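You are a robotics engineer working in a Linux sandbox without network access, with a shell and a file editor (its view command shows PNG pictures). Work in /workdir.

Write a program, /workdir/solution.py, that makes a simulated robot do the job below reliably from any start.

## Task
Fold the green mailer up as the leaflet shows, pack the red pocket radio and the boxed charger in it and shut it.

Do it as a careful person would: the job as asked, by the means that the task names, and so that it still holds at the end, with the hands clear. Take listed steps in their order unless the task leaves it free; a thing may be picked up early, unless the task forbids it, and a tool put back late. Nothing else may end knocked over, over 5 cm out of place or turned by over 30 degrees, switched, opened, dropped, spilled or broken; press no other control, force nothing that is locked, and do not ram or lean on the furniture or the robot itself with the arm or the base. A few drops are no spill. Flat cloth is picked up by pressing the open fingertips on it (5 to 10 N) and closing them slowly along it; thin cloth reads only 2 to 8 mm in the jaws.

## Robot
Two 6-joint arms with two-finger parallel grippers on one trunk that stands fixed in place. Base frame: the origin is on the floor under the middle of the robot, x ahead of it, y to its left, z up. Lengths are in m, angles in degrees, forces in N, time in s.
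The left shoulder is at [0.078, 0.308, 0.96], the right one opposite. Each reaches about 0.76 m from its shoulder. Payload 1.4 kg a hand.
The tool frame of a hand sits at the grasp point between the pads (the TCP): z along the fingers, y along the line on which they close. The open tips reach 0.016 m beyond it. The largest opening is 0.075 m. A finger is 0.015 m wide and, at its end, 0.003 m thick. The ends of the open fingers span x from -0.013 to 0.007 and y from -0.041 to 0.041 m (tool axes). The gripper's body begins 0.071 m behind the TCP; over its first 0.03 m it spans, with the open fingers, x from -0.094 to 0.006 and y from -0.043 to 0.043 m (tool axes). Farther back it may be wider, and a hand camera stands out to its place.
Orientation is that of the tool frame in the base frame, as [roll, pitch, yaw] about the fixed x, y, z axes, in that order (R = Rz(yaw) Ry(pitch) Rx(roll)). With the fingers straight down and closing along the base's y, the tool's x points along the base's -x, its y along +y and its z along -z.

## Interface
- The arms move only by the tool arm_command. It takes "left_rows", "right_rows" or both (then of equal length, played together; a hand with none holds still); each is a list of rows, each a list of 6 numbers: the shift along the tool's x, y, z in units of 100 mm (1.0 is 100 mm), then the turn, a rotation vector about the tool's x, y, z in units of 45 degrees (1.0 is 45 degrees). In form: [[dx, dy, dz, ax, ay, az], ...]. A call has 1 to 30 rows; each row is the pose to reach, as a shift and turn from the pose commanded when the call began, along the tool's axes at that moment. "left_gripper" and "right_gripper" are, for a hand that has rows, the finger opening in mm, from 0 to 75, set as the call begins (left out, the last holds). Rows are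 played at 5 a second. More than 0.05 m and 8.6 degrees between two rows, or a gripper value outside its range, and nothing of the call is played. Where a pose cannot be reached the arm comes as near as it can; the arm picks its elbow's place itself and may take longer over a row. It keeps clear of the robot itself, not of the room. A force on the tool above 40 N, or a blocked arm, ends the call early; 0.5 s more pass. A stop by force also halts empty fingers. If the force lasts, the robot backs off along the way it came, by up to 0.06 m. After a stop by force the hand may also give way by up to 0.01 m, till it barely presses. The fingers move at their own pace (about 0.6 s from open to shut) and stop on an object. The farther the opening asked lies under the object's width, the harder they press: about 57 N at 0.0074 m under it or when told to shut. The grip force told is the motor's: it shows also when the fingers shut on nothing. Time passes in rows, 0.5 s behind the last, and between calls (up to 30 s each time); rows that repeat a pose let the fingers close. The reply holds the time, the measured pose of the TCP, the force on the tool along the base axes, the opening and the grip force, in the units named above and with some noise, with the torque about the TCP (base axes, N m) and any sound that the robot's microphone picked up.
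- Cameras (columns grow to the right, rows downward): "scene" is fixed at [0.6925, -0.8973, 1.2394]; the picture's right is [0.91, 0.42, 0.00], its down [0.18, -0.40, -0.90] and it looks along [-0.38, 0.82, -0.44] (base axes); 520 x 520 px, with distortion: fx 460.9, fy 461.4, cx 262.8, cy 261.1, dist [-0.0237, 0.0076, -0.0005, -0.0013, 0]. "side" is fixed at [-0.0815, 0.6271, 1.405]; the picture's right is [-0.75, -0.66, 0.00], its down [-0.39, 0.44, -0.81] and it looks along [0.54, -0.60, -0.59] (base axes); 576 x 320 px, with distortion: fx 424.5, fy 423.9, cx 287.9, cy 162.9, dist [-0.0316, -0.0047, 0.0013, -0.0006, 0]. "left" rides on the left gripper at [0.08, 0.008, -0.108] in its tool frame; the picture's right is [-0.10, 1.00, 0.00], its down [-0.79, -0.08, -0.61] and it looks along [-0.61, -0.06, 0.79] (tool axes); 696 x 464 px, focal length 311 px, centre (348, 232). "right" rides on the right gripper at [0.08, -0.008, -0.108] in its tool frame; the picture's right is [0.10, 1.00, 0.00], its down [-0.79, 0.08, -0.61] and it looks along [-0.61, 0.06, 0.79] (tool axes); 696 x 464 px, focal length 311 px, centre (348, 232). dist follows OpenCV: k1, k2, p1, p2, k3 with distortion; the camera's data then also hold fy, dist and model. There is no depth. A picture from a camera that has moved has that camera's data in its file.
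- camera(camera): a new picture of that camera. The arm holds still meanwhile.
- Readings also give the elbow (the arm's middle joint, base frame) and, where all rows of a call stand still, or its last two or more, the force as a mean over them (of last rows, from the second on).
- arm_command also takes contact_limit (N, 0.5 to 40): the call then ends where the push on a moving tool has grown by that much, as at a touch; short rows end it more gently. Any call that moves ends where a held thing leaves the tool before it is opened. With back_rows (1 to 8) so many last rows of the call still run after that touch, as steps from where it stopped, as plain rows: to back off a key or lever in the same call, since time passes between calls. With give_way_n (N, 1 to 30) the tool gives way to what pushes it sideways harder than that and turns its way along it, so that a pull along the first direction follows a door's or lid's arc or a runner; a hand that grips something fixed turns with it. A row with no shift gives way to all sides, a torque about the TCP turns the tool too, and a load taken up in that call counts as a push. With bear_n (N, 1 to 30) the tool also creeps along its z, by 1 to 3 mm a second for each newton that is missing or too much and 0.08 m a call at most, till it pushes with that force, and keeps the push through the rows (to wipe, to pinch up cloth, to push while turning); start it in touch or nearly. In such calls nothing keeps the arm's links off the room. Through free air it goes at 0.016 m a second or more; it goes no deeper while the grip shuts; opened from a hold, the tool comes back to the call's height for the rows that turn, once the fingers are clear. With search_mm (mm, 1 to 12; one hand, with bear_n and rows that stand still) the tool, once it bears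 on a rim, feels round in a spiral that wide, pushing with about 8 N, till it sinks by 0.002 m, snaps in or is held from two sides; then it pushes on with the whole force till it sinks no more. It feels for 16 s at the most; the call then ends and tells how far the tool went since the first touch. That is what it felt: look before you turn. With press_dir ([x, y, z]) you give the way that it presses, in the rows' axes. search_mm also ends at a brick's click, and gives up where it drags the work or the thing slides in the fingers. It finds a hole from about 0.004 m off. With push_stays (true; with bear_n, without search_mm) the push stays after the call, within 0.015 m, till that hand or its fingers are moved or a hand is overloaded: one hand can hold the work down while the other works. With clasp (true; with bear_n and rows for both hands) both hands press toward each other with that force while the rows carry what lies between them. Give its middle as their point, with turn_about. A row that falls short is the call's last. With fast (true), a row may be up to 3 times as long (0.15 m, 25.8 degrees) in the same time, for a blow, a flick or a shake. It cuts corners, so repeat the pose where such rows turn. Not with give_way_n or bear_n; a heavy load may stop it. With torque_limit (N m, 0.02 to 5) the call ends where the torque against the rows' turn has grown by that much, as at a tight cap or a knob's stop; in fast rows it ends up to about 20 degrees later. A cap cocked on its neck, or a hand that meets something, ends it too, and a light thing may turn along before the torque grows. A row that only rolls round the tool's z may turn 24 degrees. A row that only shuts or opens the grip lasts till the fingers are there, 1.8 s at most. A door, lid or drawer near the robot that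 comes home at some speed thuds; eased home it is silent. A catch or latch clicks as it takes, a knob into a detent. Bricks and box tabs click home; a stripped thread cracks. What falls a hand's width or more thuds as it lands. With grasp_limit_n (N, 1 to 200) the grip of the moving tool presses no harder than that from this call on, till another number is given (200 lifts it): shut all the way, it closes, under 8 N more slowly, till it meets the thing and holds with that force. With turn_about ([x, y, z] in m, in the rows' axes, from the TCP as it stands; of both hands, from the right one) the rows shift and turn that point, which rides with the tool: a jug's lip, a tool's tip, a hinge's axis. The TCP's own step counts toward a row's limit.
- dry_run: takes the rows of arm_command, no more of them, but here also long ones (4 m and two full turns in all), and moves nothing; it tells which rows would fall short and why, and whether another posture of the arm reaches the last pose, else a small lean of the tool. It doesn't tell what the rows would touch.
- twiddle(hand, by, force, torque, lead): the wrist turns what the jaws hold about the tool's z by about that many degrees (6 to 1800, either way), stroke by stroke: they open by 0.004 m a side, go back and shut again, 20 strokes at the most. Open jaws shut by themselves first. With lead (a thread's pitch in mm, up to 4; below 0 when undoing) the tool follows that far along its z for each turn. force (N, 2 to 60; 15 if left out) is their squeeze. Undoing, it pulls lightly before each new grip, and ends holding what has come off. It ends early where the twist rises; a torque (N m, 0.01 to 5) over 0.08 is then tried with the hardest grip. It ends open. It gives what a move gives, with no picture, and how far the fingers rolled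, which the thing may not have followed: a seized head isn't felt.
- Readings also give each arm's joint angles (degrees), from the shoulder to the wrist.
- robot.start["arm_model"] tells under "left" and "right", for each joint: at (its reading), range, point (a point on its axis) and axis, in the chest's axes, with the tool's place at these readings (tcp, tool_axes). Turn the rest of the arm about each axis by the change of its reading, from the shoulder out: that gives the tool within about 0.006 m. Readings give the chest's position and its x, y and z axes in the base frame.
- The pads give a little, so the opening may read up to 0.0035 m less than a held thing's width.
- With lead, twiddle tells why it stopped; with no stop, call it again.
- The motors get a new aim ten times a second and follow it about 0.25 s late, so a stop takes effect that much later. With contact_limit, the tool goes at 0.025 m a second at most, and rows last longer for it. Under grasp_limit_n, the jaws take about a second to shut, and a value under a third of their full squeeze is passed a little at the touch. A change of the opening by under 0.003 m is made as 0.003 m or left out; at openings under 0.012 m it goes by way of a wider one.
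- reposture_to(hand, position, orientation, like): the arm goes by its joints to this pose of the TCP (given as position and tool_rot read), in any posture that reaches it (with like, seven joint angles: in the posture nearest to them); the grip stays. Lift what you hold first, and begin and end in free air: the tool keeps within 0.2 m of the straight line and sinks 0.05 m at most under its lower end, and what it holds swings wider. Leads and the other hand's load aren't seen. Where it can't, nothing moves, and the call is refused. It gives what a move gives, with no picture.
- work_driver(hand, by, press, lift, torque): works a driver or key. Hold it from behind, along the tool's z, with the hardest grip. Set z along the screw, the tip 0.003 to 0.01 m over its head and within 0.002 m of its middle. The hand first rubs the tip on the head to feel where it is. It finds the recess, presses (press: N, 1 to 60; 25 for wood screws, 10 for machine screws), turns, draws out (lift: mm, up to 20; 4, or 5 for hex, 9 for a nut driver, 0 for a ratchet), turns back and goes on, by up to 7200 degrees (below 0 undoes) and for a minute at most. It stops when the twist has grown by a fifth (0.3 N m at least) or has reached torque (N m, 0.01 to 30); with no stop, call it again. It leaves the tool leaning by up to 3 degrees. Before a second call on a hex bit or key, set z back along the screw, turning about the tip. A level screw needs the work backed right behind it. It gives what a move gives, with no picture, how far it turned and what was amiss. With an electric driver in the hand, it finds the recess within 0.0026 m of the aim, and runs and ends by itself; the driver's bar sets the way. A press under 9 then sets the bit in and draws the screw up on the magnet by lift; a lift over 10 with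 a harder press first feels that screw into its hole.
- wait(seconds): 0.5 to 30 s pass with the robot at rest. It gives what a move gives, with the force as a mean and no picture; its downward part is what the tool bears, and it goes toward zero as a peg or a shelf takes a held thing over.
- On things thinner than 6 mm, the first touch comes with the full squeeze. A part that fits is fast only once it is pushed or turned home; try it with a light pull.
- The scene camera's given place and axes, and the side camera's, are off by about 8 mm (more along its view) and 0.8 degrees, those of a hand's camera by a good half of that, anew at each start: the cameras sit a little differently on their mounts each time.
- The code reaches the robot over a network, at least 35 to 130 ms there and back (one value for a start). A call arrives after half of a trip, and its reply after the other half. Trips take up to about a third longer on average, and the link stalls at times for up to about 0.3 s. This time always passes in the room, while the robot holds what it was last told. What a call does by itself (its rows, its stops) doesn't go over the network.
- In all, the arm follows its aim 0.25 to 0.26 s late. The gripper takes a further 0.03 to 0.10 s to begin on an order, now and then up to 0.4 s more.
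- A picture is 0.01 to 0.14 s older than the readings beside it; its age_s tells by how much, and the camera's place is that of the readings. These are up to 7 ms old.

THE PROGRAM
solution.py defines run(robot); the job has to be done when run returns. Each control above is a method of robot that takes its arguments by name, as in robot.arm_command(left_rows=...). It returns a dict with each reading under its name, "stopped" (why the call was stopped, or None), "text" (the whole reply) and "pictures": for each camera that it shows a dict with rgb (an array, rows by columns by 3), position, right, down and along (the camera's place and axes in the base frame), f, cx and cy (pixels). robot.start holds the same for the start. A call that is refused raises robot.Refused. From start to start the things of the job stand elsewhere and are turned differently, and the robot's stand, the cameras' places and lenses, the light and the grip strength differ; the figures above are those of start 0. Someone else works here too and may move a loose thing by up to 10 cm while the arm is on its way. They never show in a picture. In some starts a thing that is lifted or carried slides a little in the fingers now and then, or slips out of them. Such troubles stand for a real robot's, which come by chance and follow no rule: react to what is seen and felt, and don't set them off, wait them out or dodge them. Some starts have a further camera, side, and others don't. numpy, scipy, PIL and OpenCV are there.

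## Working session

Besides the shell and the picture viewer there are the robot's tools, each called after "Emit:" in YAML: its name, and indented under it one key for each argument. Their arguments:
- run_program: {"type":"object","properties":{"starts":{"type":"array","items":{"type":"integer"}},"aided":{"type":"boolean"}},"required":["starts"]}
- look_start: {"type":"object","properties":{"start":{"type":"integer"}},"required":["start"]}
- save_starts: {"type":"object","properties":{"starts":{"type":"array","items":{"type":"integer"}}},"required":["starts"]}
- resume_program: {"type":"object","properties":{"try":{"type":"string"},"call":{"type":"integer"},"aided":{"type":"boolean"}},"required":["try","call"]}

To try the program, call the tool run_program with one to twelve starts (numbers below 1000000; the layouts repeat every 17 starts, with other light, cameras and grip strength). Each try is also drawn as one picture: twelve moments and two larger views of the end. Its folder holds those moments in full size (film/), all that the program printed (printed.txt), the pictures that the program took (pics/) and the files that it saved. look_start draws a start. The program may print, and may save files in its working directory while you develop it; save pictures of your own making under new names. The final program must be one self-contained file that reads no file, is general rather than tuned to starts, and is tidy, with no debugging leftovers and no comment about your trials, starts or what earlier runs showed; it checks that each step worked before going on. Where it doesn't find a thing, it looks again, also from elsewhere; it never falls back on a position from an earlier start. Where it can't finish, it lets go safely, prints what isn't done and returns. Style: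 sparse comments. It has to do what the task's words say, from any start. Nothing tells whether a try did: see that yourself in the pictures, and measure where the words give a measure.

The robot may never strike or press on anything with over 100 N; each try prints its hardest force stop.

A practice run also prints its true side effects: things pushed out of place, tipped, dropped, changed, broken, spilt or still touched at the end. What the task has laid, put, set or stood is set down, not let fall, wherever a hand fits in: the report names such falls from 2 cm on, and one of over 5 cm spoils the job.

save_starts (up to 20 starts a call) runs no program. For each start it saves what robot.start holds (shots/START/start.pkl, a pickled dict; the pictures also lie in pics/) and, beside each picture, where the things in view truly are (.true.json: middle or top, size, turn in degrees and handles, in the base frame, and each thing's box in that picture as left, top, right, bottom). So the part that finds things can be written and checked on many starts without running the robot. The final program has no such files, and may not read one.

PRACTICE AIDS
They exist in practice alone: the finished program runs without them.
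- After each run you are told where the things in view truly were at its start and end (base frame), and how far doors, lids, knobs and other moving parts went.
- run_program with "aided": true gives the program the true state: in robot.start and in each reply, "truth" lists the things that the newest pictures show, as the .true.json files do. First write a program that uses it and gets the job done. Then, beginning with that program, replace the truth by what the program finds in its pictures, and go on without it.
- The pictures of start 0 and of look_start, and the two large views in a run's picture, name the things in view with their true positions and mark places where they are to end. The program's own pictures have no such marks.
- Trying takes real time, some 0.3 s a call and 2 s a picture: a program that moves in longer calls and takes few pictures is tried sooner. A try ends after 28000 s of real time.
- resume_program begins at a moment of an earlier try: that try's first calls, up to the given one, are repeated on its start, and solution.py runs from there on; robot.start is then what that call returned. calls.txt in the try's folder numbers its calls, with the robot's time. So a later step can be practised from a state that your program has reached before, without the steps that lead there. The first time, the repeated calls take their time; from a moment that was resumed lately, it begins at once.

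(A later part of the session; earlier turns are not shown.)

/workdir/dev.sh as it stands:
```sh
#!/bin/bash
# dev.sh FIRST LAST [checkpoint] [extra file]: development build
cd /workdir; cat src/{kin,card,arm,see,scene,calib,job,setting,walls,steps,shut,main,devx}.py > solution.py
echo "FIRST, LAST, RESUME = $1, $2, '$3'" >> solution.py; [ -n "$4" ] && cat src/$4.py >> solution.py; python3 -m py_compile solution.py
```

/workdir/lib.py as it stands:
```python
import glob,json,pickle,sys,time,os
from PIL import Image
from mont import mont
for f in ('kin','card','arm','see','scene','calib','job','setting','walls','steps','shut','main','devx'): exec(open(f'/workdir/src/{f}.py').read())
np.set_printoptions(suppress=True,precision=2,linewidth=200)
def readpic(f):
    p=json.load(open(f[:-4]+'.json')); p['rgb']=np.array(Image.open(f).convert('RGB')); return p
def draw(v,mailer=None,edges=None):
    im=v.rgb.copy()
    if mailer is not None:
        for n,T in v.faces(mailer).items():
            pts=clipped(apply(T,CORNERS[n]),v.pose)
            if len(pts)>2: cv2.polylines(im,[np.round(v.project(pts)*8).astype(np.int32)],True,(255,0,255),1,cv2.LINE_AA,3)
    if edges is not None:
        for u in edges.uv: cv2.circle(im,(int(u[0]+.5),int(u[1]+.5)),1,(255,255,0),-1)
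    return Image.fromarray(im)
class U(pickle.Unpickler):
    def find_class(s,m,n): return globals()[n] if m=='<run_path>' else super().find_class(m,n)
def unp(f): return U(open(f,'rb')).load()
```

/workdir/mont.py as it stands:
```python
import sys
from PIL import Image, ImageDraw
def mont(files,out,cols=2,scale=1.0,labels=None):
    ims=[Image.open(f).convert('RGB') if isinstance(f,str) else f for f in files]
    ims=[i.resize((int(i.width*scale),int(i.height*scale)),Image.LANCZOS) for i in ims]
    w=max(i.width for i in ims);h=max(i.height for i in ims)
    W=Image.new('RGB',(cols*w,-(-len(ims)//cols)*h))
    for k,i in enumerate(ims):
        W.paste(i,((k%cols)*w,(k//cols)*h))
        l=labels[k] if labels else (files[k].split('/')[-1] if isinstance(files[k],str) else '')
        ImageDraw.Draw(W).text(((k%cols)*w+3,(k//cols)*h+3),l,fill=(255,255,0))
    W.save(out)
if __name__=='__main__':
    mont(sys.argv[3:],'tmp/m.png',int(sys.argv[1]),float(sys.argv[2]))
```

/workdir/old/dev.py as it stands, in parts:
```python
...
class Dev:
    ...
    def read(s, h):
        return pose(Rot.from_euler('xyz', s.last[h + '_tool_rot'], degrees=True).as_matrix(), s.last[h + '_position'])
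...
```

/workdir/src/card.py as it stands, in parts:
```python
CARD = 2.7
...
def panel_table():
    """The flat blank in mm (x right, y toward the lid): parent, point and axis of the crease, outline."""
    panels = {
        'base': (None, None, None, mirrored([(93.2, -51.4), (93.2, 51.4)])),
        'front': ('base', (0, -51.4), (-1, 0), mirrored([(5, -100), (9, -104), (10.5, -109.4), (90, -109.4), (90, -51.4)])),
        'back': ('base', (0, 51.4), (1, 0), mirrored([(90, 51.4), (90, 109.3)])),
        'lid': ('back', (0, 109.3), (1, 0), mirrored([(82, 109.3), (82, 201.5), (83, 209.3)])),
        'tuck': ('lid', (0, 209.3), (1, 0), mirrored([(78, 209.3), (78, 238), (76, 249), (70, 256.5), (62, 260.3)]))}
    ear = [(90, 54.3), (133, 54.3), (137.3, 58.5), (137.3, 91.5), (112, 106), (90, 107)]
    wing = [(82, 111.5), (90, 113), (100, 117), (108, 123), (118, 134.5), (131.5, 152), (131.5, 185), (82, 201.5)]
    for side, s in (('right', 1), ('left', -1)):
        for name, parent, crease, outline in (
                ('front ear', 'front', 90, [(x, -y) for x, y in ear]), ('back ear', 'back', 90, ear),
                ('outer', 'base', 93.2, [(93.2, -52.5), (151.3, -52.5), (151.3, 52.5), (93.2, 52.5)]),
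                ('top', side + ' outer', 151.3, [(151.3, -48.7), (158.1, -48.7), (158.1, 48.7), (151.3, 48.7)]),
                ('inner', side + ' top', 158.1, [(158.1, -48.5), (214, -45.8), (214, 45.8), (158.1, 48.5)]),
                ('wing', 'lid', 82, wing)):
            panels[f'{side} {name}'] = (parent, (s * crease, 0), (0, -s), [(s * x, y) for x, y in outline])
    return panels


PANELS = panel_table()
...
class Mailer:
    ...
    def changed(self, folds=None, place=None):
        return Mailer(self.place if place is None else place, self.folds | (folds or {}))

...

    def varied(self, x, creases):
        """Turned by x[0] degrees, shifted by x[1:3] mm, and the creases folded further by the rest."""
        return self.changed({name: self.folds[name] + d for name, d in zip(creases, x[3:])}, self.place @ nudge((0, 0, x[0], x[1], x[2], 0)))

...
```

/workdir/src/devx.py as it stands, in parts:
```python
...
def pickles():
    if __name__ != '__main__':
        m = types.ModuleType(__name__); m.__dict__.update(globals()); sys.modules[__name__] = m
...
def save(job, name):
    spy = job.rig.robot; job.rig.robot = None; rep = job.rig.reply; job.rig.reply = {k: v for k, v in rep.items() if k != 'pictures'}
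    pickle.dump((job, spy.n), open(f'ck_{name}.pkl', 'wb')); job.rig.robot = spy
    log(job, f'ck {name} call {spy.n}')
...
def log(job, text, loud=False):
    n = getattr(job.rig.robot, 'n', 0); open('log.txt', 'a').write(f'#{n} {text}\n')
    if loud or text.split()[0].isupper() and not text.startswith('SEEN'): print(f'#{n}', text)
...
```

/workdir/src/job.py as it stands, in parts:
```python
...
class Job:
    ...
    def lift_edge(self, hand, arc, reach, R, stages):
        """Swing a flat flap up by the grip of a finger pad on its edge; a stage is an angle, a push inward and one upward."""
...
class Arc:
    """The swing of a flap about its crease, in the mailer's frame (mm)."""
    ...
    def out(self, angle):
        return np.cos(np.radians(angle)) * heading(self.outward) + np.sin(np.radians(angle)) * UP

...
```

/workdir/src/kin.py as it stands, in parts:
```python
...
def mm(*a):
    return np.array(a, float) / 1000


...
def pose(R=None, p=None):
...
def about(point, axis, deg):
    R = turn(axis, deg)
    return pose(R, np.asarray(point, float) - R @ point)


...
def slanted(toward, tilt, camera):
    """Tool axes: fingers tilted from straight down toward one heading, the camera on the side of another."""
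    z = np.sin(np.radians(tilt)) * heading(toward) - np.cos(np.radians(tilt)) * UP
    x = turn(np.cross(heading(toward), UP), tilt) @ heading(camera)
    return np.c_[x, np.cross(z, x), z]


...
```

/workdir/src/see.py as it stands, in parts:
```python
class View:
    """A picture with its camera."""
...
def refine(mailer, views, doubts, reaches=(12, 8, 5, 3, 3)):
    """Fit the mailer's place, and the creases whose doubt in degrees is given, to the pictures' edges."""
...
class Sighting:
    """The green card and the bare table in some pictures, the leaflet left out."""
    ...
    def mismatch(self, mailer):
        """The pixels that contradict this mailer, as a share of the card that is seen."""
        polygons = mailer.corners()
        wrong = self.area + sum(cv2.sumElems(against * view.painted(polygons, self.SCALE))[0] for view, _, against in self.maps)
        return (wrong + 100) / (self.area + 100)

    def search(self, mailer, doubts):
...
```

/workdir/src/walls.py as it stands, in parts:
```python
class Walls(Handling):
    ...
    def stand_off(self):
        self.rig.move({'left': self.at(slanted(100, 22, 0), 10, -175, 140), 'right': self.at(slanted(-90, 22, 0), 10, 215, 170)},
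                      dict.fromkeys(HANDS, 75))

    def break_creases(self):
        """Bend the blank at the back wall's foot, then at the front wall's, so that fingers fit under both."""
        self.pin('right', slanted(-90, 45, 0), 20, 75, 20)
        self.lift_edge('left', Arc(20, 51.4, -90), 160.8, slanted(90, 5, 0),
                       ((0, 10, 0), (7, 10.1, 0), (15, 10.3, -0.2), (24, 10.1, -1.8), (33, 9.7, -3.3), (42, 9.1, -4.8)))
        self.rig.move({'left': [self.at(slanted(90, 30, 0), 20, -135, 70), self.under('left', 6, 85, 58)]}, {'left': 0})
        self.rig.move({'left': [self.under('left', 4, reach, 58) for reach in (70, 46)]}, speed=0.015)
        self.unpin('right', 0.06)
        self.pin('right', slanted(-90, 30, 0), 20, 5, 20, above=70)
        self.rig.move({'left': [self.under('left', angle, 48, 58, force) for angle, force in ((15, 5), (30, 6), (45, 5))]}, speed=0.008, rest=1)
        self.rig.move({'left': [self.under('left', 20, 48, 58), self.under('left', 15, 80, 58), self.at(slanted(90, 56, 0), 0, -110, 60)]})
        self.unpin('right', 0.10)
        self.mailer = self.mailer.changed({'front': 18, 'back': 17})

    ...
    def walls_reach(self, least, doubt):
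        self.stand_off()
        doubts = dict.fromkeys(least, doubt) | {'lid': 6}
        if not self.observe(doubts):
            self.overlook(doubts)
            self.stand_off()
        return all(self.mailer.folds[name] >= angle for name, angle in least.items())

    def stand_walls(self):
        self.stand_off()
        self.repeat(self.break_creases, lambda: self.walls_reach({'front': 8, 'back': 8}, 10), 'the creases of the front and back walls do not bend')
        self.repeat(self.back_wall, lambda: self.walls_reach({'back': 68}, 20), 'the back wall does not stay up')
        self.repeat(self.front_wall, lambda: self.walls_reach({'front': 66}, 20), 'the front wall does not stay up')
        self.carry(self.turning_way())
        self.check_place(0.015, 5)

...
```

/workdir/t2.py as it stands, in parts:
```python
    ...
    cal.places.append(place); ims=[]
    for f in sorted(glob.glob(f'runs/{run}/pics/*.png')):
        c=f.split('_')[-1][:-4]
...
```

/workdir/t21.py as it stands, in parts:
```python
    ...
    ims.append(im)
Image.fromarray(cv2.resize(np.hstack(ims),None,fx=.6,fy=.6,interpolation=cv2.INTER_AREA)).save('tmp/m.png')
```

```bash
cd /workdir && cat src/see.py; grep -n "PANELS" src/scene.py src/calib.py src/shut.py
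```

```text
class View:
    """A picture with its camera."""

    def __init__(self, picture, camera):
        self.camera, self.pose, self.tool = camera, camera_pose(picture), None
        self.rgb = np.ascontiguousarray(picture['rgb'], np.uint8)
        self.focal = vec(picture['f'], picture.get('fy', picture['f']))
        self.centre = vec(picture['cx'], picture['cy']) - 0.5
        self.dist = picture.get('dist')
        r, g, b = cv2.split(cv2.GaussianBlur(self.rgb.astype(np.float32), (0, 0), 0.8))
        self.tint = g - r
        self.green = (g - np.maximum(r, b) > 0.2 * g + 3) & (g > 22)
        self.plain = (g - r < 0.1 * g) & (r > 75)

    def project(self, pts, camera=None):
        q = apply(inv(self.pose if camera is None else camera), pts)
        xy = q[..., :2] / np.maximum(q[..., 2:], 0.005)
        if self.dist is not None:
            k1, k2, p1, p2, k3 = self.dist
            x, y = xy[..., 0], xy[..., 1]
            r2 = np.minimum(x * x + y * y, 1.5)
            k = 1 + r2 * (k1 + r2 * (k2 + r2 * k3))
            xy = np.stack([x * k + 2 * p1 * x * y + p2 * (r2 + 2 * x * x),
                           y * k + p1 * (r2 + 2 * y * y) + 2 * p2 * x * y], -1)
        return np.clip(xy * self.focal + self.centre, -9000, 9000)

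    def sample(self, image, uv, outside=0.0):
        return map_coordinates(np.asarray(image, np.float32), [uv[..., 1], uv[..., 0]], order=1, cval=outside)

    def flattened(self, pts, step):
        """The colours at a grid of points that lie a step apart."""
        distance = np.linalg.norm(pts[len(pts) // 2, len(pts) // 2] - self.pose[:3, 3])
        rgb = cv2.GaussianBlur(self.rgb.astype(np.float32), (0, 0), 0.4 * step * self.focal[0] / distance)
        return cv2.remap(rgb, self.project(pts).astype(np.float32), None, cv2.INTER_LINEAR)

    def faces(self, mailer):
        """For each panel, the pose of the face that the camera sees."""
        out = {}
        for name, T in mailer.frames().items():
            facing = np.sign((self.pose[:3, 3] - T[:3, 3]) @ T[:3, 2])
            out[name] = T @ pose(p=mm(0, 0, facing * CARD / 2))
        return out

    def painted(self, polygons, scale=1):
        mask = np.zeros(np.array(self.green.shape) // scale, np.uint8)
        for pts in polygons:
            pts = clipped(pts, self.pose)
            if len(pts) > 2:
                cv2.fillPoly(mask, [np.round(((self.project(pts) + 0.5) / scale - 0.5) * 8).astype(np.int32)], 1, shift=3)
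        return mask

    def silhouette(self, mailer):
        return self.painted([apply(T, CORNERS[name]) for name, T in self.faces(mailer).items()])

    def edges(self, mailer, reach):
        """Matches of the mailer's outline with the picture's green edges, sought up to reach pixels away."""
        mask = cv2.morphologyEx(self.silhouette(mailer), cv2.MORPH_CLOSE, np.ones((7, 7), np.uint8))
        frames = mailer.frames()
        names, local, uv, tangent, outward = [], [], [], [], []
        for name, T in self.faces(mailer).items():
            pts, normals = RIMS[name]
            ahead = apply(inv(self.pose) @ T, pts)[:, 2] > 0.03
            pts, normals = pts[ahead], normals[ahead]
            here = self.project(apply(T, pts))
            names += [name] * len(pts)
            local.append(apply(inv(frames[name]) @ T, pts))
            uv.append(here)
            tangent.append(self.project(apply(T, pts + 0.001 * np.cross(UP, normals))) - here)
            outward.append(self.project(apply(T, pts + 0.001 * normals)) - here)
        local, uv, tangent, outward = map(np.vstack, (local, uv, tangent, outward))
        normal = tangent[:, ::-1] * (1, -1) / (np.linalg.norm(tangent, axis=1)[:, None] + 1e-9)
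        normal *= np.sign((normal * outward).sum(1))[:, None]
        rim = (self.sample(mask, uv + 2.5 * normal, 1) < 0.1) & (self.sample(mask, uv - 2.5 * normal) > 0.9)
        names, local, uv, normal = np.array(names)[rim], local[rim], uv[rim], normal[rim]
        steps = np.arange(-reach - 5, reach + 5.1, 0.5)
        line = uv[:, None] + normal[:, None] * steps[:, None]
        tint = self.sample(self.tint, line, np.nan)
        drop = np.nan_to_num(tint[:, 8:-12] - tint[:, 12:-8])
        drop *= self.sample(self.plain, line[:, 20:]) * self.sample(self.green, line[:, 4:-16]) > 0.5
        best = np.clip((drop * (1 - 0.3 * (steps[10:-10] / reach) ** 2)).argmax(1), 1, drop.shape[1] - 2)
        a, b, c = (drop[np.arange(len(best)), best + k] for k in (-1, 0, 1))
        shift = steps[10:-10][best] + np.clip(0.25 * (a - c) / np.minimum(a - 2 * b + c, -1e-3), -0.5, 0.5)
        ok = (b > 9) & (np.abs(shift) < reach - 0.3)
        return Edges(self, names[ok], local[ok], (uv + normal * shift[:, None])[ok], normal[ok])


class Edges:
    def __init__(self, view, names, local, uv, normal):
        self.view, self.names, self.local, self.uv, self.normal = view, names, local, uv, normal
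        self.groups = {name: names == name for name in set(names)}

    def points(self, frames):
        pts = np.zeros_like(self.local)
        for name, group in self.groups.items():
            pts[group] = apply(frames[name], self.local[group])
        return pts

    def misses(self, pts, camera=None):
        return ((self.view.project(pts, camera) - self.uv) * self.normal).sum(1)


def clipped(pts, camera):
    """The part of a polygon that lies before the camera."""
    depth = (pts - camera[:3, 3]) @ camera[:3, 2] - 0.02
    if depth.min() > 0:
        return pts
    out = []
    for a, b, da, db in zip(pts, np.roll(pts, -1, 0), depth, np.roll(depth, -1)):
        if da > 0:
            out.append(a)
        if da * db < 0:
            out.append(a + (b - a) * da / (da - db))
    return np.array(out)


CELL = 0.005
GRID = np.stack(np.meshgrid(np.arange(-0.1, 1.05, CELL), np.arange(-0.8, 0.8, CELL), [TABLE], indexing='ij'), -1)[:, :, 0]


def from_above(view, image, height=0.0):
    pts = GRID + height * UP
    ahead = (pts - view.pose[:3, 3]) @ view.pose[:3, 2] > 0.6 * np.linalg.norm(pts - view.pose[:3, 3], axis=-1)
    return view.sample(image, view.project(pts)) * ahead


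def find_blank(views):
    """Rough place of the flat blank, and the share of it that was seen."""
    evidence = np.mean([from_above(v, v.green.astype(np.float32) - v.plain) for v in views], 0).astype(np.float32)
    best, half = (-np.inf,), 56
    for yaw in range(0, 360, 4):
        shape = np.zeros((2 * half + 1, 2 * half + 1), np.float32)
        for pts in Mailer(pose(turn(UP, yaw))).corners():
            cv2.fillPoly(shape, [np.round((pts[:, 1::-1] / CELL + half) * 8).astype(np.int32)], 1.0, shift=3)
        padded = cv2.copyMakeBorder(evidence, half, half, half, half, cv2.BORDER_CONSTANT)
        score = cv2.matchTemplate(padded, cv2.GaussianBlur(shape, (0, 0), 1.5), cv2.TM_CCORR) / shape.sum()
        i, j = np.unravel_index(score.argmax(), score.shape)
        best = max(best, (score[i, j], *GRID[i, j, :2], yaw))
    return on_table(*best[1:]), best[0]


def green_has_moved(before, after):
    """Whether green has turned into bare table, and bare table into green, in a fixed camera's pictures."""
    changes = [cv2.erode((a.green & b.plain).astype(np.uint8), np.ones((2, 2), np.uint8)).sum() for a, b in ((before, after), (after, before))]
    return min(changes) > 40


def register(view, mailer, reaches=(40, 25, 15, 8, 5, 3, 3)):
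    """Move the view's camera till the mailer fits the picture; gives the weights of that pose, or None."""
    start = view.pose
    for reach in reaches:
        edges = view.edges(mailer, reach)
        if len(edges.uv) < 60:
            break
        pts = edges.points(mailer.frames())
        fit = least_squares(lambda x: np.r_[edges.misses(pts, view.pose @ nudge(x[:6])) + x[6], reach * x[6] / 2],
                            np.zeros(7), loss='cauchy', f_scale=max(0.7, reach / 6), x_scale=[1, 1, 1, 4, 4, 4, 1], ftol=1e-4)
        view.pose = view.pose @ nudge(fit.x[:6])
    else:
        if np.sum(np.abs(fit.fun) < 1) > 100 and np.median(np.abs(fit.fun)) < 0.7:
            spread = 2.5 * np.linalg.inv(fit.jac.T @ fit.jac)[:6, :6] + np.diag(vec(0.08, 0.08, 0.08, 0.3, 0.3, 0.3) ** 2)
            return np.linalg.cholesky(np.linalg.inv(spread)).T
    view.pose = start
    return None


FINGER_CORNERS = np.array([mm(6.8, 39, 14.5), mm(6.8, -39, 14.5)])


def finger_corners(views, mount):
    """Pixels of the two open fingertips: they alone are dark in every picture."""
    bright = cv2.GaussianBlur(np.max([v.rgb[..., 1] for v in views], 0).astype(np.float32), (0, 0), 0.6)
    found = []
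    for u, v in np.round(views[0].project(FINGER_CORNERS, mount)).astype(int):
        patch = cv2.resize(bright[v - 35:v + 55, u - 45:u + 45], None, fx=4, fy=4, interpolation=cv2.INTER_CUBIC)
        finger, behind = np.percentile(patch[-60:], 12), np.percentile(patch[:140], 25)
        _, labels = cv2.connectedComponents((patch < (finger + behind) / 2).astype(np.uint8))
        bottom = labels[-1][labels[-1] > 0]
        if not len(bottom):
            return None
        rows, cols = np.nonzero(labels == np.bincount(bottom).argmax())
        top, middle = rows.min(), cols[rows < rows.min() + 7].mean()
        if top < 20:
            return None
        found.append([u - 45 + (middle + 0.5) / 4 - 0.5, v - 35 + top / 4 - 0.5])
    return np.array(found)


def refine(mailer, views, doubts, reaches=(12, 8, 5, 3, 3)):
    """Fit the mailer's place, and the creases whose doubt in degrees is given, to the pictures' edges."""
    def misses(x):
        frames = mailer.varied(x, doubts).frames()
        px = np.concatenate([e.misses(e.points(frames)) for e in found]) / max(1.0, reach / 5)
        return np.r_[np.sign(px) * np.sqrt(np.log1p(px * px)), 2 * x / spread]

    x, spread = np.zeros(3 + len(doubts)), vec(6, 15, 15, *np.minimum(list(doubts.values()), 8))
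    for reach in reaches:
        found = [view.edges(mailer.varied(x, doubts), reach) for view in views]
        x = least_squares(misses, x, ftol=1e-3, max_nfev=12).x
    return mailer.varied(x, doubts)


class Sighting:
    """The green card and the bare table in some pictures, the leaflet left out."""
    SCALE = 2

    def __init__(self, views, mailer, stand):
        self.maps = []
        for view in views:
            outside = 1 - view.painted(stand.sides(0.03), self.SCALE)
            green, plain = (image[::self.SCALE, ::self.SCALE] * outside for image in (view.green, view.plain))
            labels = label(green)[0]
            near = cv2.dilate(view.painted(mailer.corners(), self.SCALE), np.ones((15, 15), np.uint8)) > 0
            card = np.isin(labels, labels[near & (labels > 0)])
            self.maps.append((view, card, cv2.erode(plain.astype(np.uint8), np.ones((3, 3), np.uint8)) - card.astype(np.float32)))
        self.area = sum(card.sum() for _, card, _ in self.maps)

    def mismatch(self, mailer):
        """The pixels that contradict this mailer, as a share of the card that is seen."""
        polygons = mailer.corners()
        wrong = self.area + sum(cv2.sumElems(against * view.painted(polygons, self.SCALE))[0] for view, _, against in self.maps)
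        return (wrong + 100) / (self.area + 100)

    def search(self, mailer, doubts):
        spread = vec(10, 35, 35, *doubts.values())
        cost = lambda x: self.mismatch(mailer.varied(x, doubts)) + 0.0005 * np.sum((x / spread) ** 2)
        x = np.zeros(len(spread))
        best = cost(x)
        for scale in (2, 1, 1, 0.5, 0.5, 0.25, 0.25, 0.1):
            for step in np.diag(scale * spread):
                for sign in (1, -1):
                    while step.max() >= 2.5 and (tried := cost(x + sign * step)) < best:
                        x, best = x + sign * step, tried
        return mailer.varied(x, doubts)
```

```bash
cd /workdir && python3 - <<'E'
s=open('src/card.py').read()
s=s.replace("""'base': (None, None, None, mirrored""","""'base': (None, (0, 51.4), (-1, 0), mirrored""")
s=s.replace("""'back': ('base', (0, 51.4)""","""'back': (None, (0, 51.4)""")
s=s.replace('''    """The flat blank in mm (x right, y toward the lid): parent, point and axis of the crease, outline."""''','''    """The flat blank in mm (x right, y toward the lid): parent, point and axis of the crease, outline.

    The base and the back wall each rise from the table about the crease that they share.
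    """''')
old=s[s.index("        out = {}\n        for name, (parent"):s.index("    def varied(")]
new='''        out, level = {}, self.place @ pose(p=mm(0, 0, CARD / 2))
        for name, (parent, point, axis, _) in PANELS.items():
            T = out.get(parent, level)
            out[name] = T @ about(mm(*point, 0), (*axis, 0), self.folds[name]) if self.folds[name] else T
        return out

'''
s=s.replace(old,new)
open('src/card.py','w').write(s)
s=open('src/walls.py').read()
s=s.replace('''        self.lift_edge('left', Arc(20, 51.4, -90), 160.8, slanted(90, 5, 0),
                       ((0, 10, 0), (7, 10.1, 0), (15, 10.3, -0.2), (24, 10.1, -1.8), (33, 9.7, -3.3), (42, 9.1, -4.8)))
''','''        if self.mailer.folds['back'] < 6:
            self.lift_edge('left', Arc(20, 51.4, -90), 160.8, slanted(90, 5, 0),
                           ((0, 10, 0), (7, 10.1, 0), (15, 10.3, -0.2), (24, 10.1, -1.8), (33, 9.7, -3.3), (44, 9.1, -5)))
''')
s=s.replace("changed({'front': 18, 'back': 17})","changed({'front': 18, 'base': 10, 'back': 0})")
s=s.replace('''        doubts = dict.fromkeys(least, doubt) | {'lid': 6}
''','''        doubts = {'base': 6, 'lid': 6} | dict.fromkeys(least, doubt)
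''')
s=s.replace('''            self.stand_off()
        return all(''','''            self.stand_off()
        self.mailer = self.mailer.changed({'base': 0, 'back': self.mailer.folds['base'] + self.mailer.folds['back']})
        return all(''')
s=s.replace("{'front': 8, 'back': 8}, 10)","{'front': 8, 'back': 6}, 10)")
open('src/walls.py','w').write(s)
E
cat > t23.py <<'E'
exec(open('/workdir/lib.py').read())
def reload_seen(run, n):
    cams, before, after, creases, stand, truth = unp(f'runs/{run}/seen_{n}.pkl')
    fs = sorted(glob.glob(f'runs/{run}/pics/*.png'))
    views = []
    first = int(open(f'runs/{run}/log.txt').read().split()[0][1:])
    for k, (c, P) in enumerate(cams):
        want = n - len(cams) + 1 + k
        f = [f for f in fs if int(os.path.basename(f).split('_')[0]) in (want, want - first) and c in f]
        v = View(readpic(f[0]), c); v.pose = P; views.append(v)
    return views, before, after, creases, stand, truth
if __name__ == '__main__':
    print(sorted(os.listdir('runs/071_start30/pics'))[:12])
    views, before, after, creases, stand, truth = reload_seen('071_start30', 105)
    m0 = before.changed({'front': 18, 'base': 10, 'back': 0}); d = {'base': 6, 'lid': 6, 'front': 10, 'back': 10}
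    s = Sighting(views, m0, stand); m = refine(s.search(m0, d), views, d)
    print(s.mismatch(m0), s.mismatch(m), {k: round(m.folds[k]) for k in d}, m.place[:2, 3], truth)
    mont_ = Image.new('RGB', (1392, 464)); [mont_.paste(draw(v, m), (696 * i, 0)) for i, v in enumerate(views)]; mont_.save('tmp/m.png')
E
python3 t23.py
```

```text
['105_scene.json', '105_scene.png', '130_left.json', '130_left.png', '131_right.json', '131_right.png', '180_left.json', '180_left.png', '181_right.json', '181_right.png', '229_left.json', '229_left.png']Traceback (most recent call last):
  File "/workdir/t23.py", line 14, in <module>
    views, before, after, creases, stand, truth = reload_seen('071_start30', 105)
                                                  ~~~~~~~~~~~^^^^^^^^^^^^^^^^^^^^
  File "/workdir/t23.py", line 10, in reload_seen
    v = View(readpic(f[0]), c); v.pose = P; views.append(v)
                     ~^^^
IndexError: list index out of range
```

```bash
cd /workdir && ls runs/071_start30/pics | grep png; grep camera runs/071_start30/calls.txt | tail -8; cat >> lib.py <<'E'
def reload_seen(run, n):
    cams, before, after, creases, stand, truth = unp(f'/workdir/runs/{run}/seen_{n}.pkl')
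    calls = [int(l.split()[0]) for l in open(f'/workdir/runs/{run}/calls.txt') if 'camera' in l]
    fs = sorted(glob.glob(f'/workdir/runs/{run}/pics/*.png'), key=lambda f: int(os.path.basename(f).split('_')[0]))
    of = dict(zip(calls[::-1], fs[::-1])); views = []
    for k, (c, P) in enumerate(cams):
        f = of[n - len(cams) + 1 + k]; assert c in f, f
        v = View(readpic(f), c); v.pose = P; views.append(v)
    return views, before, after, creases, stand, truth
def show_fit(views, m, out='tmp/m.png'):
    im = Image.new('RGB', (696 * len(views), 464)); [im.paste(draw(v, m), (696 * i, 0)) for i, v in enumerate(views)]; im.save('/workdir/' + out)
E
cat > t23.py <<'E'
exec(open('/workdir/lib.py').read())
views, before, after, creases, stand, truth = reload_seen('071_start30', 105)
m0 = before.changed({'front': 18, 'base': 10, 'back': 0}); d = {'base': 6, 'lid': 6, 'front': 10, 'back': 10}
s = Sighting(views, m0, stand); m = refine(s.search(m0, d), views, d)
print(s.mismatch(m0), s.mismatch(m), {k: round(m.folds[k]) for k in d}, m.place[:2, 3]); show_fit(views, m)
E
python3 t23.py
```

```text
105_scene.png
130_left.png
131_right.png
180_left.png
181_right.png
229_left.png
230_right.png
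80 162.5 s camera
82 166.9 s camera
104 212.1 s camera
105 212.2 s camera
148 295.9 s camera
149 296.0 s camera
192 379.7 s camera
193 379.8 s camera
0.007804126473740622 0.004722668810289389 {'base': 11, 'lid': -1, 'front': 18, 'back': 1} [ 0.38 -0.02]
```

```bash
cd /workdir && ./dev.sh 3 9 068_start30/ck_3.pkl; (time python3 reh2.py all 30 2>&1 | tail -5) 2>&1 | cut -c1-200; head -30 reh2.py
```

```text
      ~~~^^^^^^^^^^^^^^^^^^^^^^^^^^^^^^^^^^
  File "/workdir/lib.py", line 19, in unp
    def unp(f): return U(open(f,'rb')).load()
                         ~~~~^^^^^^^^
FileNotFoundError: [Errno 2] No such file or directory: 'runs/065_start30/ck_seen.pkl'

real	0m0.836s
user	0m0.893s
sys	0m0.095s
# offline rehearsal of the whole program with a fake robot, on stored layouts
from reh import *
from lib import unp
import lib
cv2.setNumThreads(1)
def log(job,text,loud=False):
    if text.split()[0].isupper(): print('   ',text)
import reh
reh.report=reh.report_item=reh.stage=reh.tab=lambda *a,**k: None; reh.log=log
def build(s):
    f=f'tmp/lay{s}.pkl'
    if not os.path.exists(f):
        j=unp(f'runs/065_start{s}/ck_seen.pkl')[0]; V=j.views+j.cal.views; tb=lib.Table(V,j.mailer); st=lib.find_stand(V,j.mailer)
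        pickle.dump((tb.__dict__,st.place,j.mailer.place,[(j.truth[n]['centre'][:2],j.truth[n]['yaw']) for n in ('red pocket radio','boxed charger')]),open(f,'wb'))
    tb,st,P,its=pickle.load(open(f,'rb'))
    job=fresh(); job.mailer=Mailer(P); job.table=Table.__new__(Table); job.table.__dict__=tb; job.stand.place=st
    for it,(c,y) in zip(job.items,its): it.place=on_table(*c,y)
    return job
Item.find=lambda s,*a: True
Shutting.holds=lambda s,h,i: True
reh.leaflet_gap=lambda P: 1000*JOB.stand.clearance(P).min() if 'JOB' in globals() else 99
if __name__=='__main__':
  for s in map(int,sys.argv[2:]):
    JOB=job=build(s); job.choose_places(); t0=time.time()
    print('START',s,'A',job.first[:2,3]*1000,'W',job.turning[1].round(2),'stand',job.stand.place[:2,3]*1000)
    pk=job.pick_up
    def pick(it):
        r=pk(it); print('  pick',it.name,r,it.place[:2,3]*1000,round(yaw_of(it.place))); return r
    job.pick_up=pick; dr=job.drag
    def drag(tr,*a):
```

```bash
cd /workdir && (time python3 reh2.py all 23 2>&1 | tail -4) 2>&1 | cut -c1-200
```

```text
  pick charger ('left', 0) [499.92 369.99] -171
  the wings and the tuck 349
  #372 {'ljoint': 4}
  shutting the lid 393

real	0m29.596s
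user	0m28.795s
sys	0m0.120s
```

Emit:
resume_program:
  try: "068_start30"
  call: 82
  aided: true

```text
start 30: the program ran to its end; ended at 964 s after 410 calls; force stops 2, the hardest at 40 N; side effects: none; picture: runs/072_start30/film.png
truly, at the start (base frame, m): green mailer middle [0.395, -0.043, 0.741], turned 150.0 degrees; red pocket radio middle [0.375, -0.462, 0.749], turned -123.0 degrees; green mailer inside top [0.393, -0.046, 0.743], turned 150.0 degrees; boxed charger middle [0.438, 0.331, 0.748], turned -108.0 degrees; green mailer right front ear middle [0.338, 0.082, 0.741], turned to -0.0 degrees (shut 90.0, open 0.0); green mailer right wall top middle [0.261, 0.035, 0.741], turned to -0.0 degrees (shut 90.0, open 0.0); green mailer right inner wall middle [0.234, 0.051, 0.741], turned to -0.0 degrees (shut 90.0, open 0.0); green mailer right outer wall middle [0.289, 0.019, 0.741], turned to -0.0 degrees (shut 90.0, open 0.0); green mailer front wall middle [0.436, 0.026, 0.741], turned to 0.0 degrees (shut 90.0, open 0.0); green mailer lid middle [0.314, -0.181, 0.741], turned to -0.0 degrees (shut 90.0, open 0.0); green mailer right lid wing middle [0.225, -0.129, 0.741], turned to 0.0 degrees (shut 90.0, open 0.0); green mailer back wall middle [0.354, -0.113, 0.741], turned to -0.0 degrees (shut 90.0, open 0.0); green mailer tuck flap middle [0.276, -0.245, 0.741], turned to -0.0 degrees (shut 90.0, open 0.0); green mailer right back ear middle [0.258, -0.054, 0.741], turned to 0.0 degrees (shut 90.0, open 0.0); green mailer left lid wing middle [0.403, -0.233, 0.741], turned to 0.0 degrees (shut 90.0, open 0.0); green mailer left back ear middle [0.452, -0.168, 0.741], turned to 0.0 degrees (shut 90.0, open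 0.0)
truly, at the end (base frame, m): green mailer middle [0.396, -0.022, 0.742], turned -95.0 degrees; red pocket radio middle [0.406, -0.014, 0.752], turned -95.0 degrees; green mailer inside top [0.4, -0.022, 0.743], turned -95.0 degrees; boxed charger middle [0.407, -0.038, 0.77], turned -95.0 degrees; green mailer left lid wing middle [0.46, 0.076, 0.85], turned to -1.2 degrees (shut 90.0, open 0.0); green mailer left wall top middle [0.404, 0.068, 0.799], turned to 95.0 degrees (shut 90.0, open 0.0); green mailer left outer wall middle [0.404, 0.071, 0.771], turned to 89.5 degrees (shut 90.0, open 0.0); green mailer left inner wall middle [0.403, 0.064, 0.771], turned to 84.3 degrees (shut 90.0, open 0.0); green mailer left back ear middle [0.433, 0.065, 0.77], turned to 89.4 degrees (shut 90.0, open 0.0); green mailer left front ear middle [0.374, 0.07, 0.769], turned to 89.4 degrees (shut 90.0, open 0.0); green mailer tuck flap middle [0.463, -0.028, 0.922], turned to -23.1 degrees (shut 90.0, open 0.0); green mailer lid middle [0.451, -0.027, 0.849], turned to -1.0 degrees (shut 90.0, open 0.0); green mailer back wall middle [0.448, -0.026, 0.771], turned to 88.9 degrees (shut 90.0, open 0.0); green mailer front wall middle [0.345, -0.018, 0.77], turned to 89.0 degrees (shut 90.0, open 0.0); green mailer right wall top middle [0.389, -0.112, 0.799], turned to 94.9 degrees (shut 90.0, open 0.0); green mailer right lid wing middle [0.443, -0.129, 0.85], turned to -1.3 degrees (shut 90.0, open 0.0)
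truly, parts that move: green mailer right front ear turns from 90 (shut) to 0 (open) degrees: -0 at the start, -30.5 to 168.5 on the way, 89.4 at the end; green mailer right wall top turns from 90 (shut) to 0 (open) degrees: -0 at the start, -0 to 110.2 on the way, 94.9 at the end; green mailer right inner wall turns from 90 (shut) to 0 (open) degrees: -0 at the start, -1.3 to 107.8 on the way, 84.3 at the end; green mailer right outer wall turns from 90 (shut) to 0 (open) degrees: -0 at the start, -0 to 90.1 on the way, 89.5 at the end; green mailer front wall turns from 90 (shut) to 0 (open) degrees: 0 at the start, 0 to 147.8 on the way, 89 at the end; green mailer lid turns from 90 (shut) to 0 (open) degrees: -0 at the start, -6.1 to 6.4 on the way, -1 at the end; green mailer right lid wing turns from 90 (shut) to 0 (open) degrees: 0 at the start, -1.4 to 0.1 on the way, -1.3 at the end; green mailer back wall turns from 90 (shut) to 0 (open) degrees: -0 at the start, -0 to 147.5 on the way, 88.9 at the end
  #176 STOP stopped in row 10 (right hand): the force on the tool passed its limit at 40 N (the readings are fro
mishap: stopped in row 10 (right hand): the force on the tool passed its limit at 40 N (the readings are from after the stop); the commanded pose is now the measured one
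#185 AGAIN the left ears do not stay folded in
  #217 STOP stopped in row 8 (right hand): the force on the tool passed its limit at 40 N (the readings are from
mishap: stopped in row 8 (right hand): the force on the tool passed its limit at 40 N (the readings are from after the stop); the commanded pose is now the measured one
#226 AGAIN the right ears do not stay folded in
  #290 right hand out of reach, approached as far as the arm can: row 1 (row 1: joint 6 at its end (1 is at the shoulder); short by 0.005 m and 1.0 degrees)
  #292 right hand out of reach, approached as far as the arm can: row 3 (row 3: joint 6 at its end (1 is at the shoulder); short by 0.008 m and 1.0 degrees)
  #294 right hand out of reach, approached as far as the arm can: row 3 (row 3: joint 6 at its end (1 is at the shoulder); short by 0.01 m and 2.0 degrees)
  #296 right hand out of reach, approached as far as the arm can: row 6 (row 6: joint 6 at its end (1 is at the shoulder); short by 0.01 m and 2.0 degrees)
#323 ASTRAY ['right'] [np.float64(1.5435870938896976)]
#492 TROUBLE in packing: the charger is not to be seen
```

```bash
cd /workdir && grep -v " push " runs/072_start30/log.txt | cut -c1-210 | grep -v "out of reach"
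```

```text
#82 --- the front and back walls t0
#94 lift r162 slip1
#106 SEEN [383. -20.] 177 moved [0. 1.] -0 mis 0.016>0.005 err [1.0, 2.0, 1] b=12/-99 f=17/18 l=-0/0 b=0/12
#121 SEEN [384.  -6.] 177 moved [ 1. 14.] 0 mis 0.089>0.005 err [1.0, -0.0, 1] b=80/83 l=4/-0 b=0/-99
#144 SEEN [383.  -7.] 178 moved [-1. -1.] 1 mis 0.070>0.005 err [1.0, -0.0, 1] f=81/81 l=6/0 b=0/-99
#153 SEEN [358. -63.] -117 moved [-62. -39.] -25 mis 0.656>0.047 err [1.0, -0.0, 0] 
#162 SEEN [382. -31.] -90 moved [2. 0.] -0 mis 0.012>0.006 err [1.0, 1.0, 1] 
#162 ck 4 call 162
#162 --- the ears t195
#176 STOP stopped in row 10 (right hand): the force on the tool passed its limit at 40 N (the readings are fro
#185 SEEN [385. -30.] -90 moved [3. 1.] 0 mis 0.036>0.006 err [0.0, 2.0, 1] f=74/78 b=69/-99 lfe=-9/-12 lbe=86/81
#185 AGAIN the left ears do not stay folded in
#203 SEEN [388. -29.] -90 moved [2. 1.] 0 mis 0.017>0.006 err [1.0, 2.0, 1] f=72/73 b=70/-99 lfe=85/89 lbe=87/81
#217 STOP stopped in row 8 (right hand): the force on the tool passed its limit at 40 N (the readings are from
#226 SEEN [393. -19.] -92 moved [ 6. 10.] -2 mis 0.096>0.006 err [1.0, 2.0, 1] f=75/82 b=70/-99 rfe=-8/-10 rbe=81/82
#226 AGAIN the right ears do not stay folded in
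#250 SEEN [394. -20.] -92 moved [ 1. -2.] -0 mis 0.034>0.007 err [0.0, 2.0, 1] f=64/82 b=83/-99 rfe=86/86 rbe=82/82
#250 ck 5 call 250
#250 --- the left side wall t377
#261 lift r62 slip4
#286 SEEN [395. -21.] -93 moved [ 1. -1.] -0 mis 0.014>0.007 err [0.0, 2.0, 0] lo=35/32 lt=54/56 li=-0/1
#286 ck left_bent call 286
#312 heard: click
#313 opened 30 pinched 32 [89.6, 81.4, 99.1] tab X86.99 z1.61 w8.6 clicks 1 f85.8 b87.2 [-92.7 -10.3  13.8]
#323 ASTRAY ['right'] [np.float64(1.5435870938896976)]
#327 SEEN [396. -21.] -93 moved [1. 0.] -1 mis 0.027>0.007 err [0.0, 2.0, 1] f=87/-99 b=86/-99
#327 ck 6 call 327
#327 --- the right side wall t558
#338 lift r61 slip2
#363 SEEN [397. -21.] -94 moved [ 1. -0.] -1 mis 0.009>0.008 err [1.0, 2.0, 1] ro=33/31 rt=47/54 ri=5/-0
#363 ck right_bent call 363
#378 heard: click
#379 opened 30 pinched 22 [89.6, 81.6, 98.8] tab X86.89 z1.59 w8.6 clicks 2 f88.9 b87.2 [ 90.6 -12.6  12.4]
#391 SEEN [397. -21.] -94 moved [0. 0.] -0 mis 0.009>0.009 err [0.0, 2.0, 1] f=89/-99 b=86/-99
#391 ck 7 call 391
#391 --- packing t743
#394 radio [ 379. -460.] -122 [0.62, 0.62, 0.62] err (array([4., 1.]), 1, 0.749, 0)
#409 radio [407. -13.] -94 [0.7, 0.69] err (array([0., 0.]), 1, 0.752, 0)
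#412 SEEN [398. -21.] -94 moved [1. 0.] -0 mis 0.066>0.066 err [2.0, 1.0, 1] 
#415 charger [439. 367.] 10 [0.61, 0.61] err (array([-2.,  0.]), 0, 0.748, 0)
#433 SEEN [398. -19.] -94 moved [-0.  1.] 0 mis 0.074>0.074 err [2.0, 3.0, 1] 
#435 charger [406. -31.] -94 [0.24] err (array([-1.,  6.]), 1, 0.77, 0)
#492 TROUBLE in packing: the charger is not to be seen
```

```bash
cd /workdir && cat src/shut.py
```

```text
def upright(hand, tilt):
    """Tool axes that close across the lid, tilted in from this hand's side, the camera outermost."""
    return sided(hand, 180, tilt, 0)


class Shutting(Folding):
    def stow(self, level, tilt):
        """Set the held item down in the box, its underside at a level; the hand leans away from the lid."""
        hand, item, _ = self.held
        s, R = -SIDE[hand], turn((1, 0, 0), 11) @ upright(hand, tilt)
        spot = vec(-s * 10, 9, level + item.size[2] - GRIP_DEPTH + item.size[1] * 0.095)
        over = lambda height: spot + height * turn((1, 0, 0), 11)[:, 2]
        beside = self.at(upright(hand, tilt), s * 200, -25, 45)
        for way in (self.way(hand, self.arms[hand].aim(), beside), [self.at(R, s * 185, -35, 100), self.at(R, -s * 10, -20, 100)]):
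            self.rig.move({hand: way}, speed=0.025)
            if self.has_dropped():
                self.rig.move({hand: self.at(R, s * 185, -35, 120)}, {hand: 75}, grasp_limit_n=200)
                return
        lead = self.sweep(hand, [(R, over(height), np.zeros(3)) for height in (65, 50, 25, 8, -1)])
        item.place, self.held = self.mailer.place @ pose(p=mm(*spot[:2], 0)), None
        self.rig.move({}, {hand: item.size[1] + 5}, rest=2)
        self.rig.move({hand: [self.at(R, *(over(height) + lead * (1, 1, 0))) for height in (12, 30, 70)]}, speed=0.008)
        self.rig.move({hand: [self.at(R, 0, -35, 100), self.at(R, s * 70, -35, 115)]}, {hand: 75}, rest=1, grasp_limit_n=200)

    def bring(self, item, level):
        self.travel(PARKED, 75)
        while (grasp := self.pick_up(item))[1] not in PLAIN_TILTS:
            self.put_aside(np.linalg.norm(GRID - self.mailer.place[:3, 3], axis=-1) < 0.22)
        self.stow(level, grasp[1])

    def in_box(self, item, level):
        floor = footprint([self.mailer.corners()[0]])
        hand = min(HANDS, key=lambda hand: gap(self.arms[hand].aim(), self.mailer.place)[0])
        views = [self.rig.look(hand)]
        found = item.find(views, floor, level)
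        if not found:
            self.check_place()
            views += [self.rig.look(hand) for hand in HANDS]
            found = item.find(views, floor, level)
        report_item(self, item)  #D
        if not found:
            self.travel(PARKED)
            self.seek(item)
        return found

    def pack(self):
        level = CARD
        for item in self.items:
            self.repeat(lambda: self.bring(item, level), lambda: self.in_box(item, level), f'the {item.name} does not get into the mailer', 4)
            level += item.size[2]
            self.check_place()

    def tuck_grip(self, hand, lid, tuck, down=0.0):
        frame = self.mailer.changed({'back': 90, 'lid': lid, 'tuck': tuck}, np.eye(4)).frames()['tuck']
        R = frame[:3, :3] @ turn((1, 0, 0), -90) @ upright(hand, 20)
        return self.leaning(hand, R, 1000 * apply(frame, mm(-SIDE[hand] * 5, 224, 0)), -down * UP)

    def hold_tuck(self, hand):
        T = self.tuck_grip(hand, self.mailer.folds['lid'], self.mailer.folds['tuck'])
        over = T @ pose(p=mm(0, 0, -55))
        front = pose(p=self.mailer.place[:3, :3] @ mm(-SIDE[hand] * 20, -70, 0)) @ over
        self.rig.move({hand: [front, over]}, {hand: 50}, grasp_limit_n=200)
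        self.rig.move({hand: T}, speed=0.012, rest=1)
        self.rig.move({}, {hand: 0}, rest=5, grasp_limit_n=40)
        self.rig.move({hand: self.tuck_grip(hand, -4, 4, 7)}, speed=0.008, rest=1)

    def leave_tuck(self, hand, tuck):
        T = self.tuck_grip(hand, 0, tuck)
        self.rig.move({hand: T}, speed=0.01, spin=5, rest=1)
        self.rig.move({}, {hand: 30}, rest=2, grasp_limit_n=200)
        over = T @ pose(p=mm(0, 0, -55))
        self.rig.move({hand: [over, pose(p=self.mailer.place[:3, :3] @ mm(-SIDE[hand] * 50, -60 * (tuck < 30), 0)) @ over]}, speed=0.02)

    def wing(self, hand):
        s, name = -SIDE[hand], f'{hand} wing'

        def step(angle, force):
            hold = [np.interp(angle, (0, 60, 110, 165), column) for column in ((175, 165, 140, 120), (55, 55, 55, 55), (265, 255, 230, 210))]
            point, normal = self.spot(name, {'back': 90, 'lid': -4, name: angle}, s * 119, 166)
            return sided(hand, *hold), point - 7 * normal, force * normal

        aside = pose(p=self.mailer.place[:3, :3] @ mm(s * 50, -10, 10))
        first = self.leaning(hand, *step(-25, 0))
        self.rig.move({hand: [pose(p=self.mailer.place[:3, :3] @ mm(0, -90, 0)) @ aside @ first, aside @ first, first]}, {hand: 0})
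        self.sweep(hand, [step(*a) for a in ((0, 2), (20, 4), (40, 3.5), (65, 3), (90, 3), (115, 3), (140, 3.8), (160, 4.5), (169, 5), (171, 5))])
        self.mailer = self.mailer.changed({name: 89})
        back = [self.leaning(hand, *step(angle, 0)) for angle in (140, 115, 90, 65)]
        self.rig.move({hand: back + [pose(p=self.mailer.place[:3, :3] @ mm(s * 60, -50, 10)) @ back[-1]]}, speed=0.02)

    def fold_tuck(self, hand):
        self.rig.move({hand: [self.tuck_grip(hand, -5, angle, 5) for angle in range(12, 83, 10)]}, speed=0.008, spin=4, rest=2)
        self.rig.move({hand: [self.tuck_grip(hand, -5, angle, 3) for angle in (70, 55)]}, speed=0.008, spin=4)
        self.mailer = self.mailer.changed({'tuck': 42})
        self.leave_tuck(hand, 40)

    def shut(self, front, rear):
        """One hand bends the tuck in and leads it behind the front wall while the other lowers the lid."""
        def on_lid(lid, force):
            point, normal = self.spot('lid', {'back': 89, 'lid': lid}, -SIDE[rear] * 12, 109.3 + np.interp(lid, (10, 40), (56, 38)))
            return sided(rear, 178, 52, 268), point - np.interp(lid, (0, 90), (7, 4)) * normal, force * normal

        def on_tuck(lid, tuck, force, reach=41):
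            point, normal = self.spot('tuck', {'back': 90, 'lid': lid, 'tuck': tuck}, -SIDE[front] * 4, 209.3 + reach)
            return sided(front, 135, np.interp(lid, (0, 40), (60, 43)), 45), point - 5.5 * normal, force * normal

        R = sided(front, 135, 71, 45)
        flank = mm(-4, -8 * np.sign(R[2, 1]), -2)
        rim = lambda tuck: self.spot('tuck', {'back': 90, 'tuck': tuck}, -SIDE[front] * 16, 260.3)[0] + 1.5 * UP
        self.rig.move({front: [self.at(R, *(rim(40) + shift), flank) for shift in (vec(-SIDE[front] * 90, -50, 25), 25 * UP, 3 * UP)]}, {front: 0})
        self.sweep(front, [(R, rim(tuck), -force * UP) for tuck, force in ((52, 2), (68, 3), (84, 4))], flank)
        lead = {front: self.sweep(front, [on_tuck(0, tuck, 5.3) for tuck in (90, 99, 108, 114)])}
        first = self.leaning(rear, *on_lid(-8, 0))
        aside = pose(p=self.mailer.place[:3, :3] @ mm(-SIDE[rear] * 120, 0, 0))
        self.rig.move({rear: [aside @ first, first]}, {rear: 0})
        lead[rear] = np.zeros(3)
        for lid, tuck, reach, press in ((5, 114, 41, 2), (17, 114, 41, 4.3), (29, 114, 41, 5.3), (39, 114, 41, 6), (47, 114, 41, 6.5), (54, 114, 41, 6.5),
                                        (60, 114, 40, 7), (66, 111, 31, 8), (73, 106, 19, 8.5)):
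            steps = {front: on_tuck(lid, tuck, 5.3, reach), rear: on_lid(lid, press)}
            self.rig.move({hand: self.leaning(hand, R, point + lead[hand], force) for hand, (R, point, force) in steps.items()}, speed=0.008, rest=1)
            for hand, gain in ((front, 0.7 * (lid < 60)), (rear, 0.3)):
                lead[hand] = np.clip(lead[hand] + gain * (steps[hand][1] - self.tip_at(hand)), -12, 12)
        R, point, _ = steps[front]
        self.rig.move({front: [self.at(R, *(point + (0, -16, 4))), self.at(sided(front, 140, 35, 40), -SIDE[front] * 110, -70, 110)]}, speed=0.015)
        self.unpin(rear, 0.04)
        self.retire(front)
        R = sided(rear, 160, 30, 340)
        self.rig.move({rear: [self.at(R, 0, -34, 105), self.at(R, 0, -34, 62), self.leaning(rear, R, (0, -34, 60), -7 * UP)]}, speed=0.012, rest=3)
        self.unpin(rear)

    def fold_wing(self, hand):
        """The other hand holds the lid by its tuck, and folds that after the second wing."""
        self.retire(*HANDS)
        self.hold_tuck(other(hand))
        self.wing(hand)
        if hand == 'left':
            self.leave_tuck('right', 0)
        else:
            self.fold_tuck('left')

    def flaps_reach(self, least):
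        self.check_place(doubts=dict.fromkeys(least, 20) | {'lid': 6, 'back': 4}, middle=(0, -30, 60))
        return all(self.mailer.folds[name] >= angle for name, angle in least.items())

    def fold_flaps(self):
        self.repeat(lambda: self.fold_wing('left'), lambda: self.flaps_reach({'left wing': 76}), 'the left wing does not stay folded')
        self.repeat(lambda: self.fold_wing('right'), lambda: self.flaps_reach({'right wing': 76, 'tuck': 22}),
                    'the right wing and the tuck do not stay folded')

    def shut_lid(self):
        def step():
            self.retire(*HANDS)
            self.shut('left', 'right')
            self.mailer = self.mailer.changed(dict.fromkeys(('back', 'lid', 'tuck', 'left wing', 'right wing'), 90))

        def is_shut():
            self.overlook({'lid': 20, 'tuck': 20}, (0, -30, 60))
            return self.mailer.folds['lid'] > 84 and self.mailer.folds['tuck'] > 75

        self.repeat(step, is_shut, 'the lid does not shut', 1)
        self.travel(PARKED)
```

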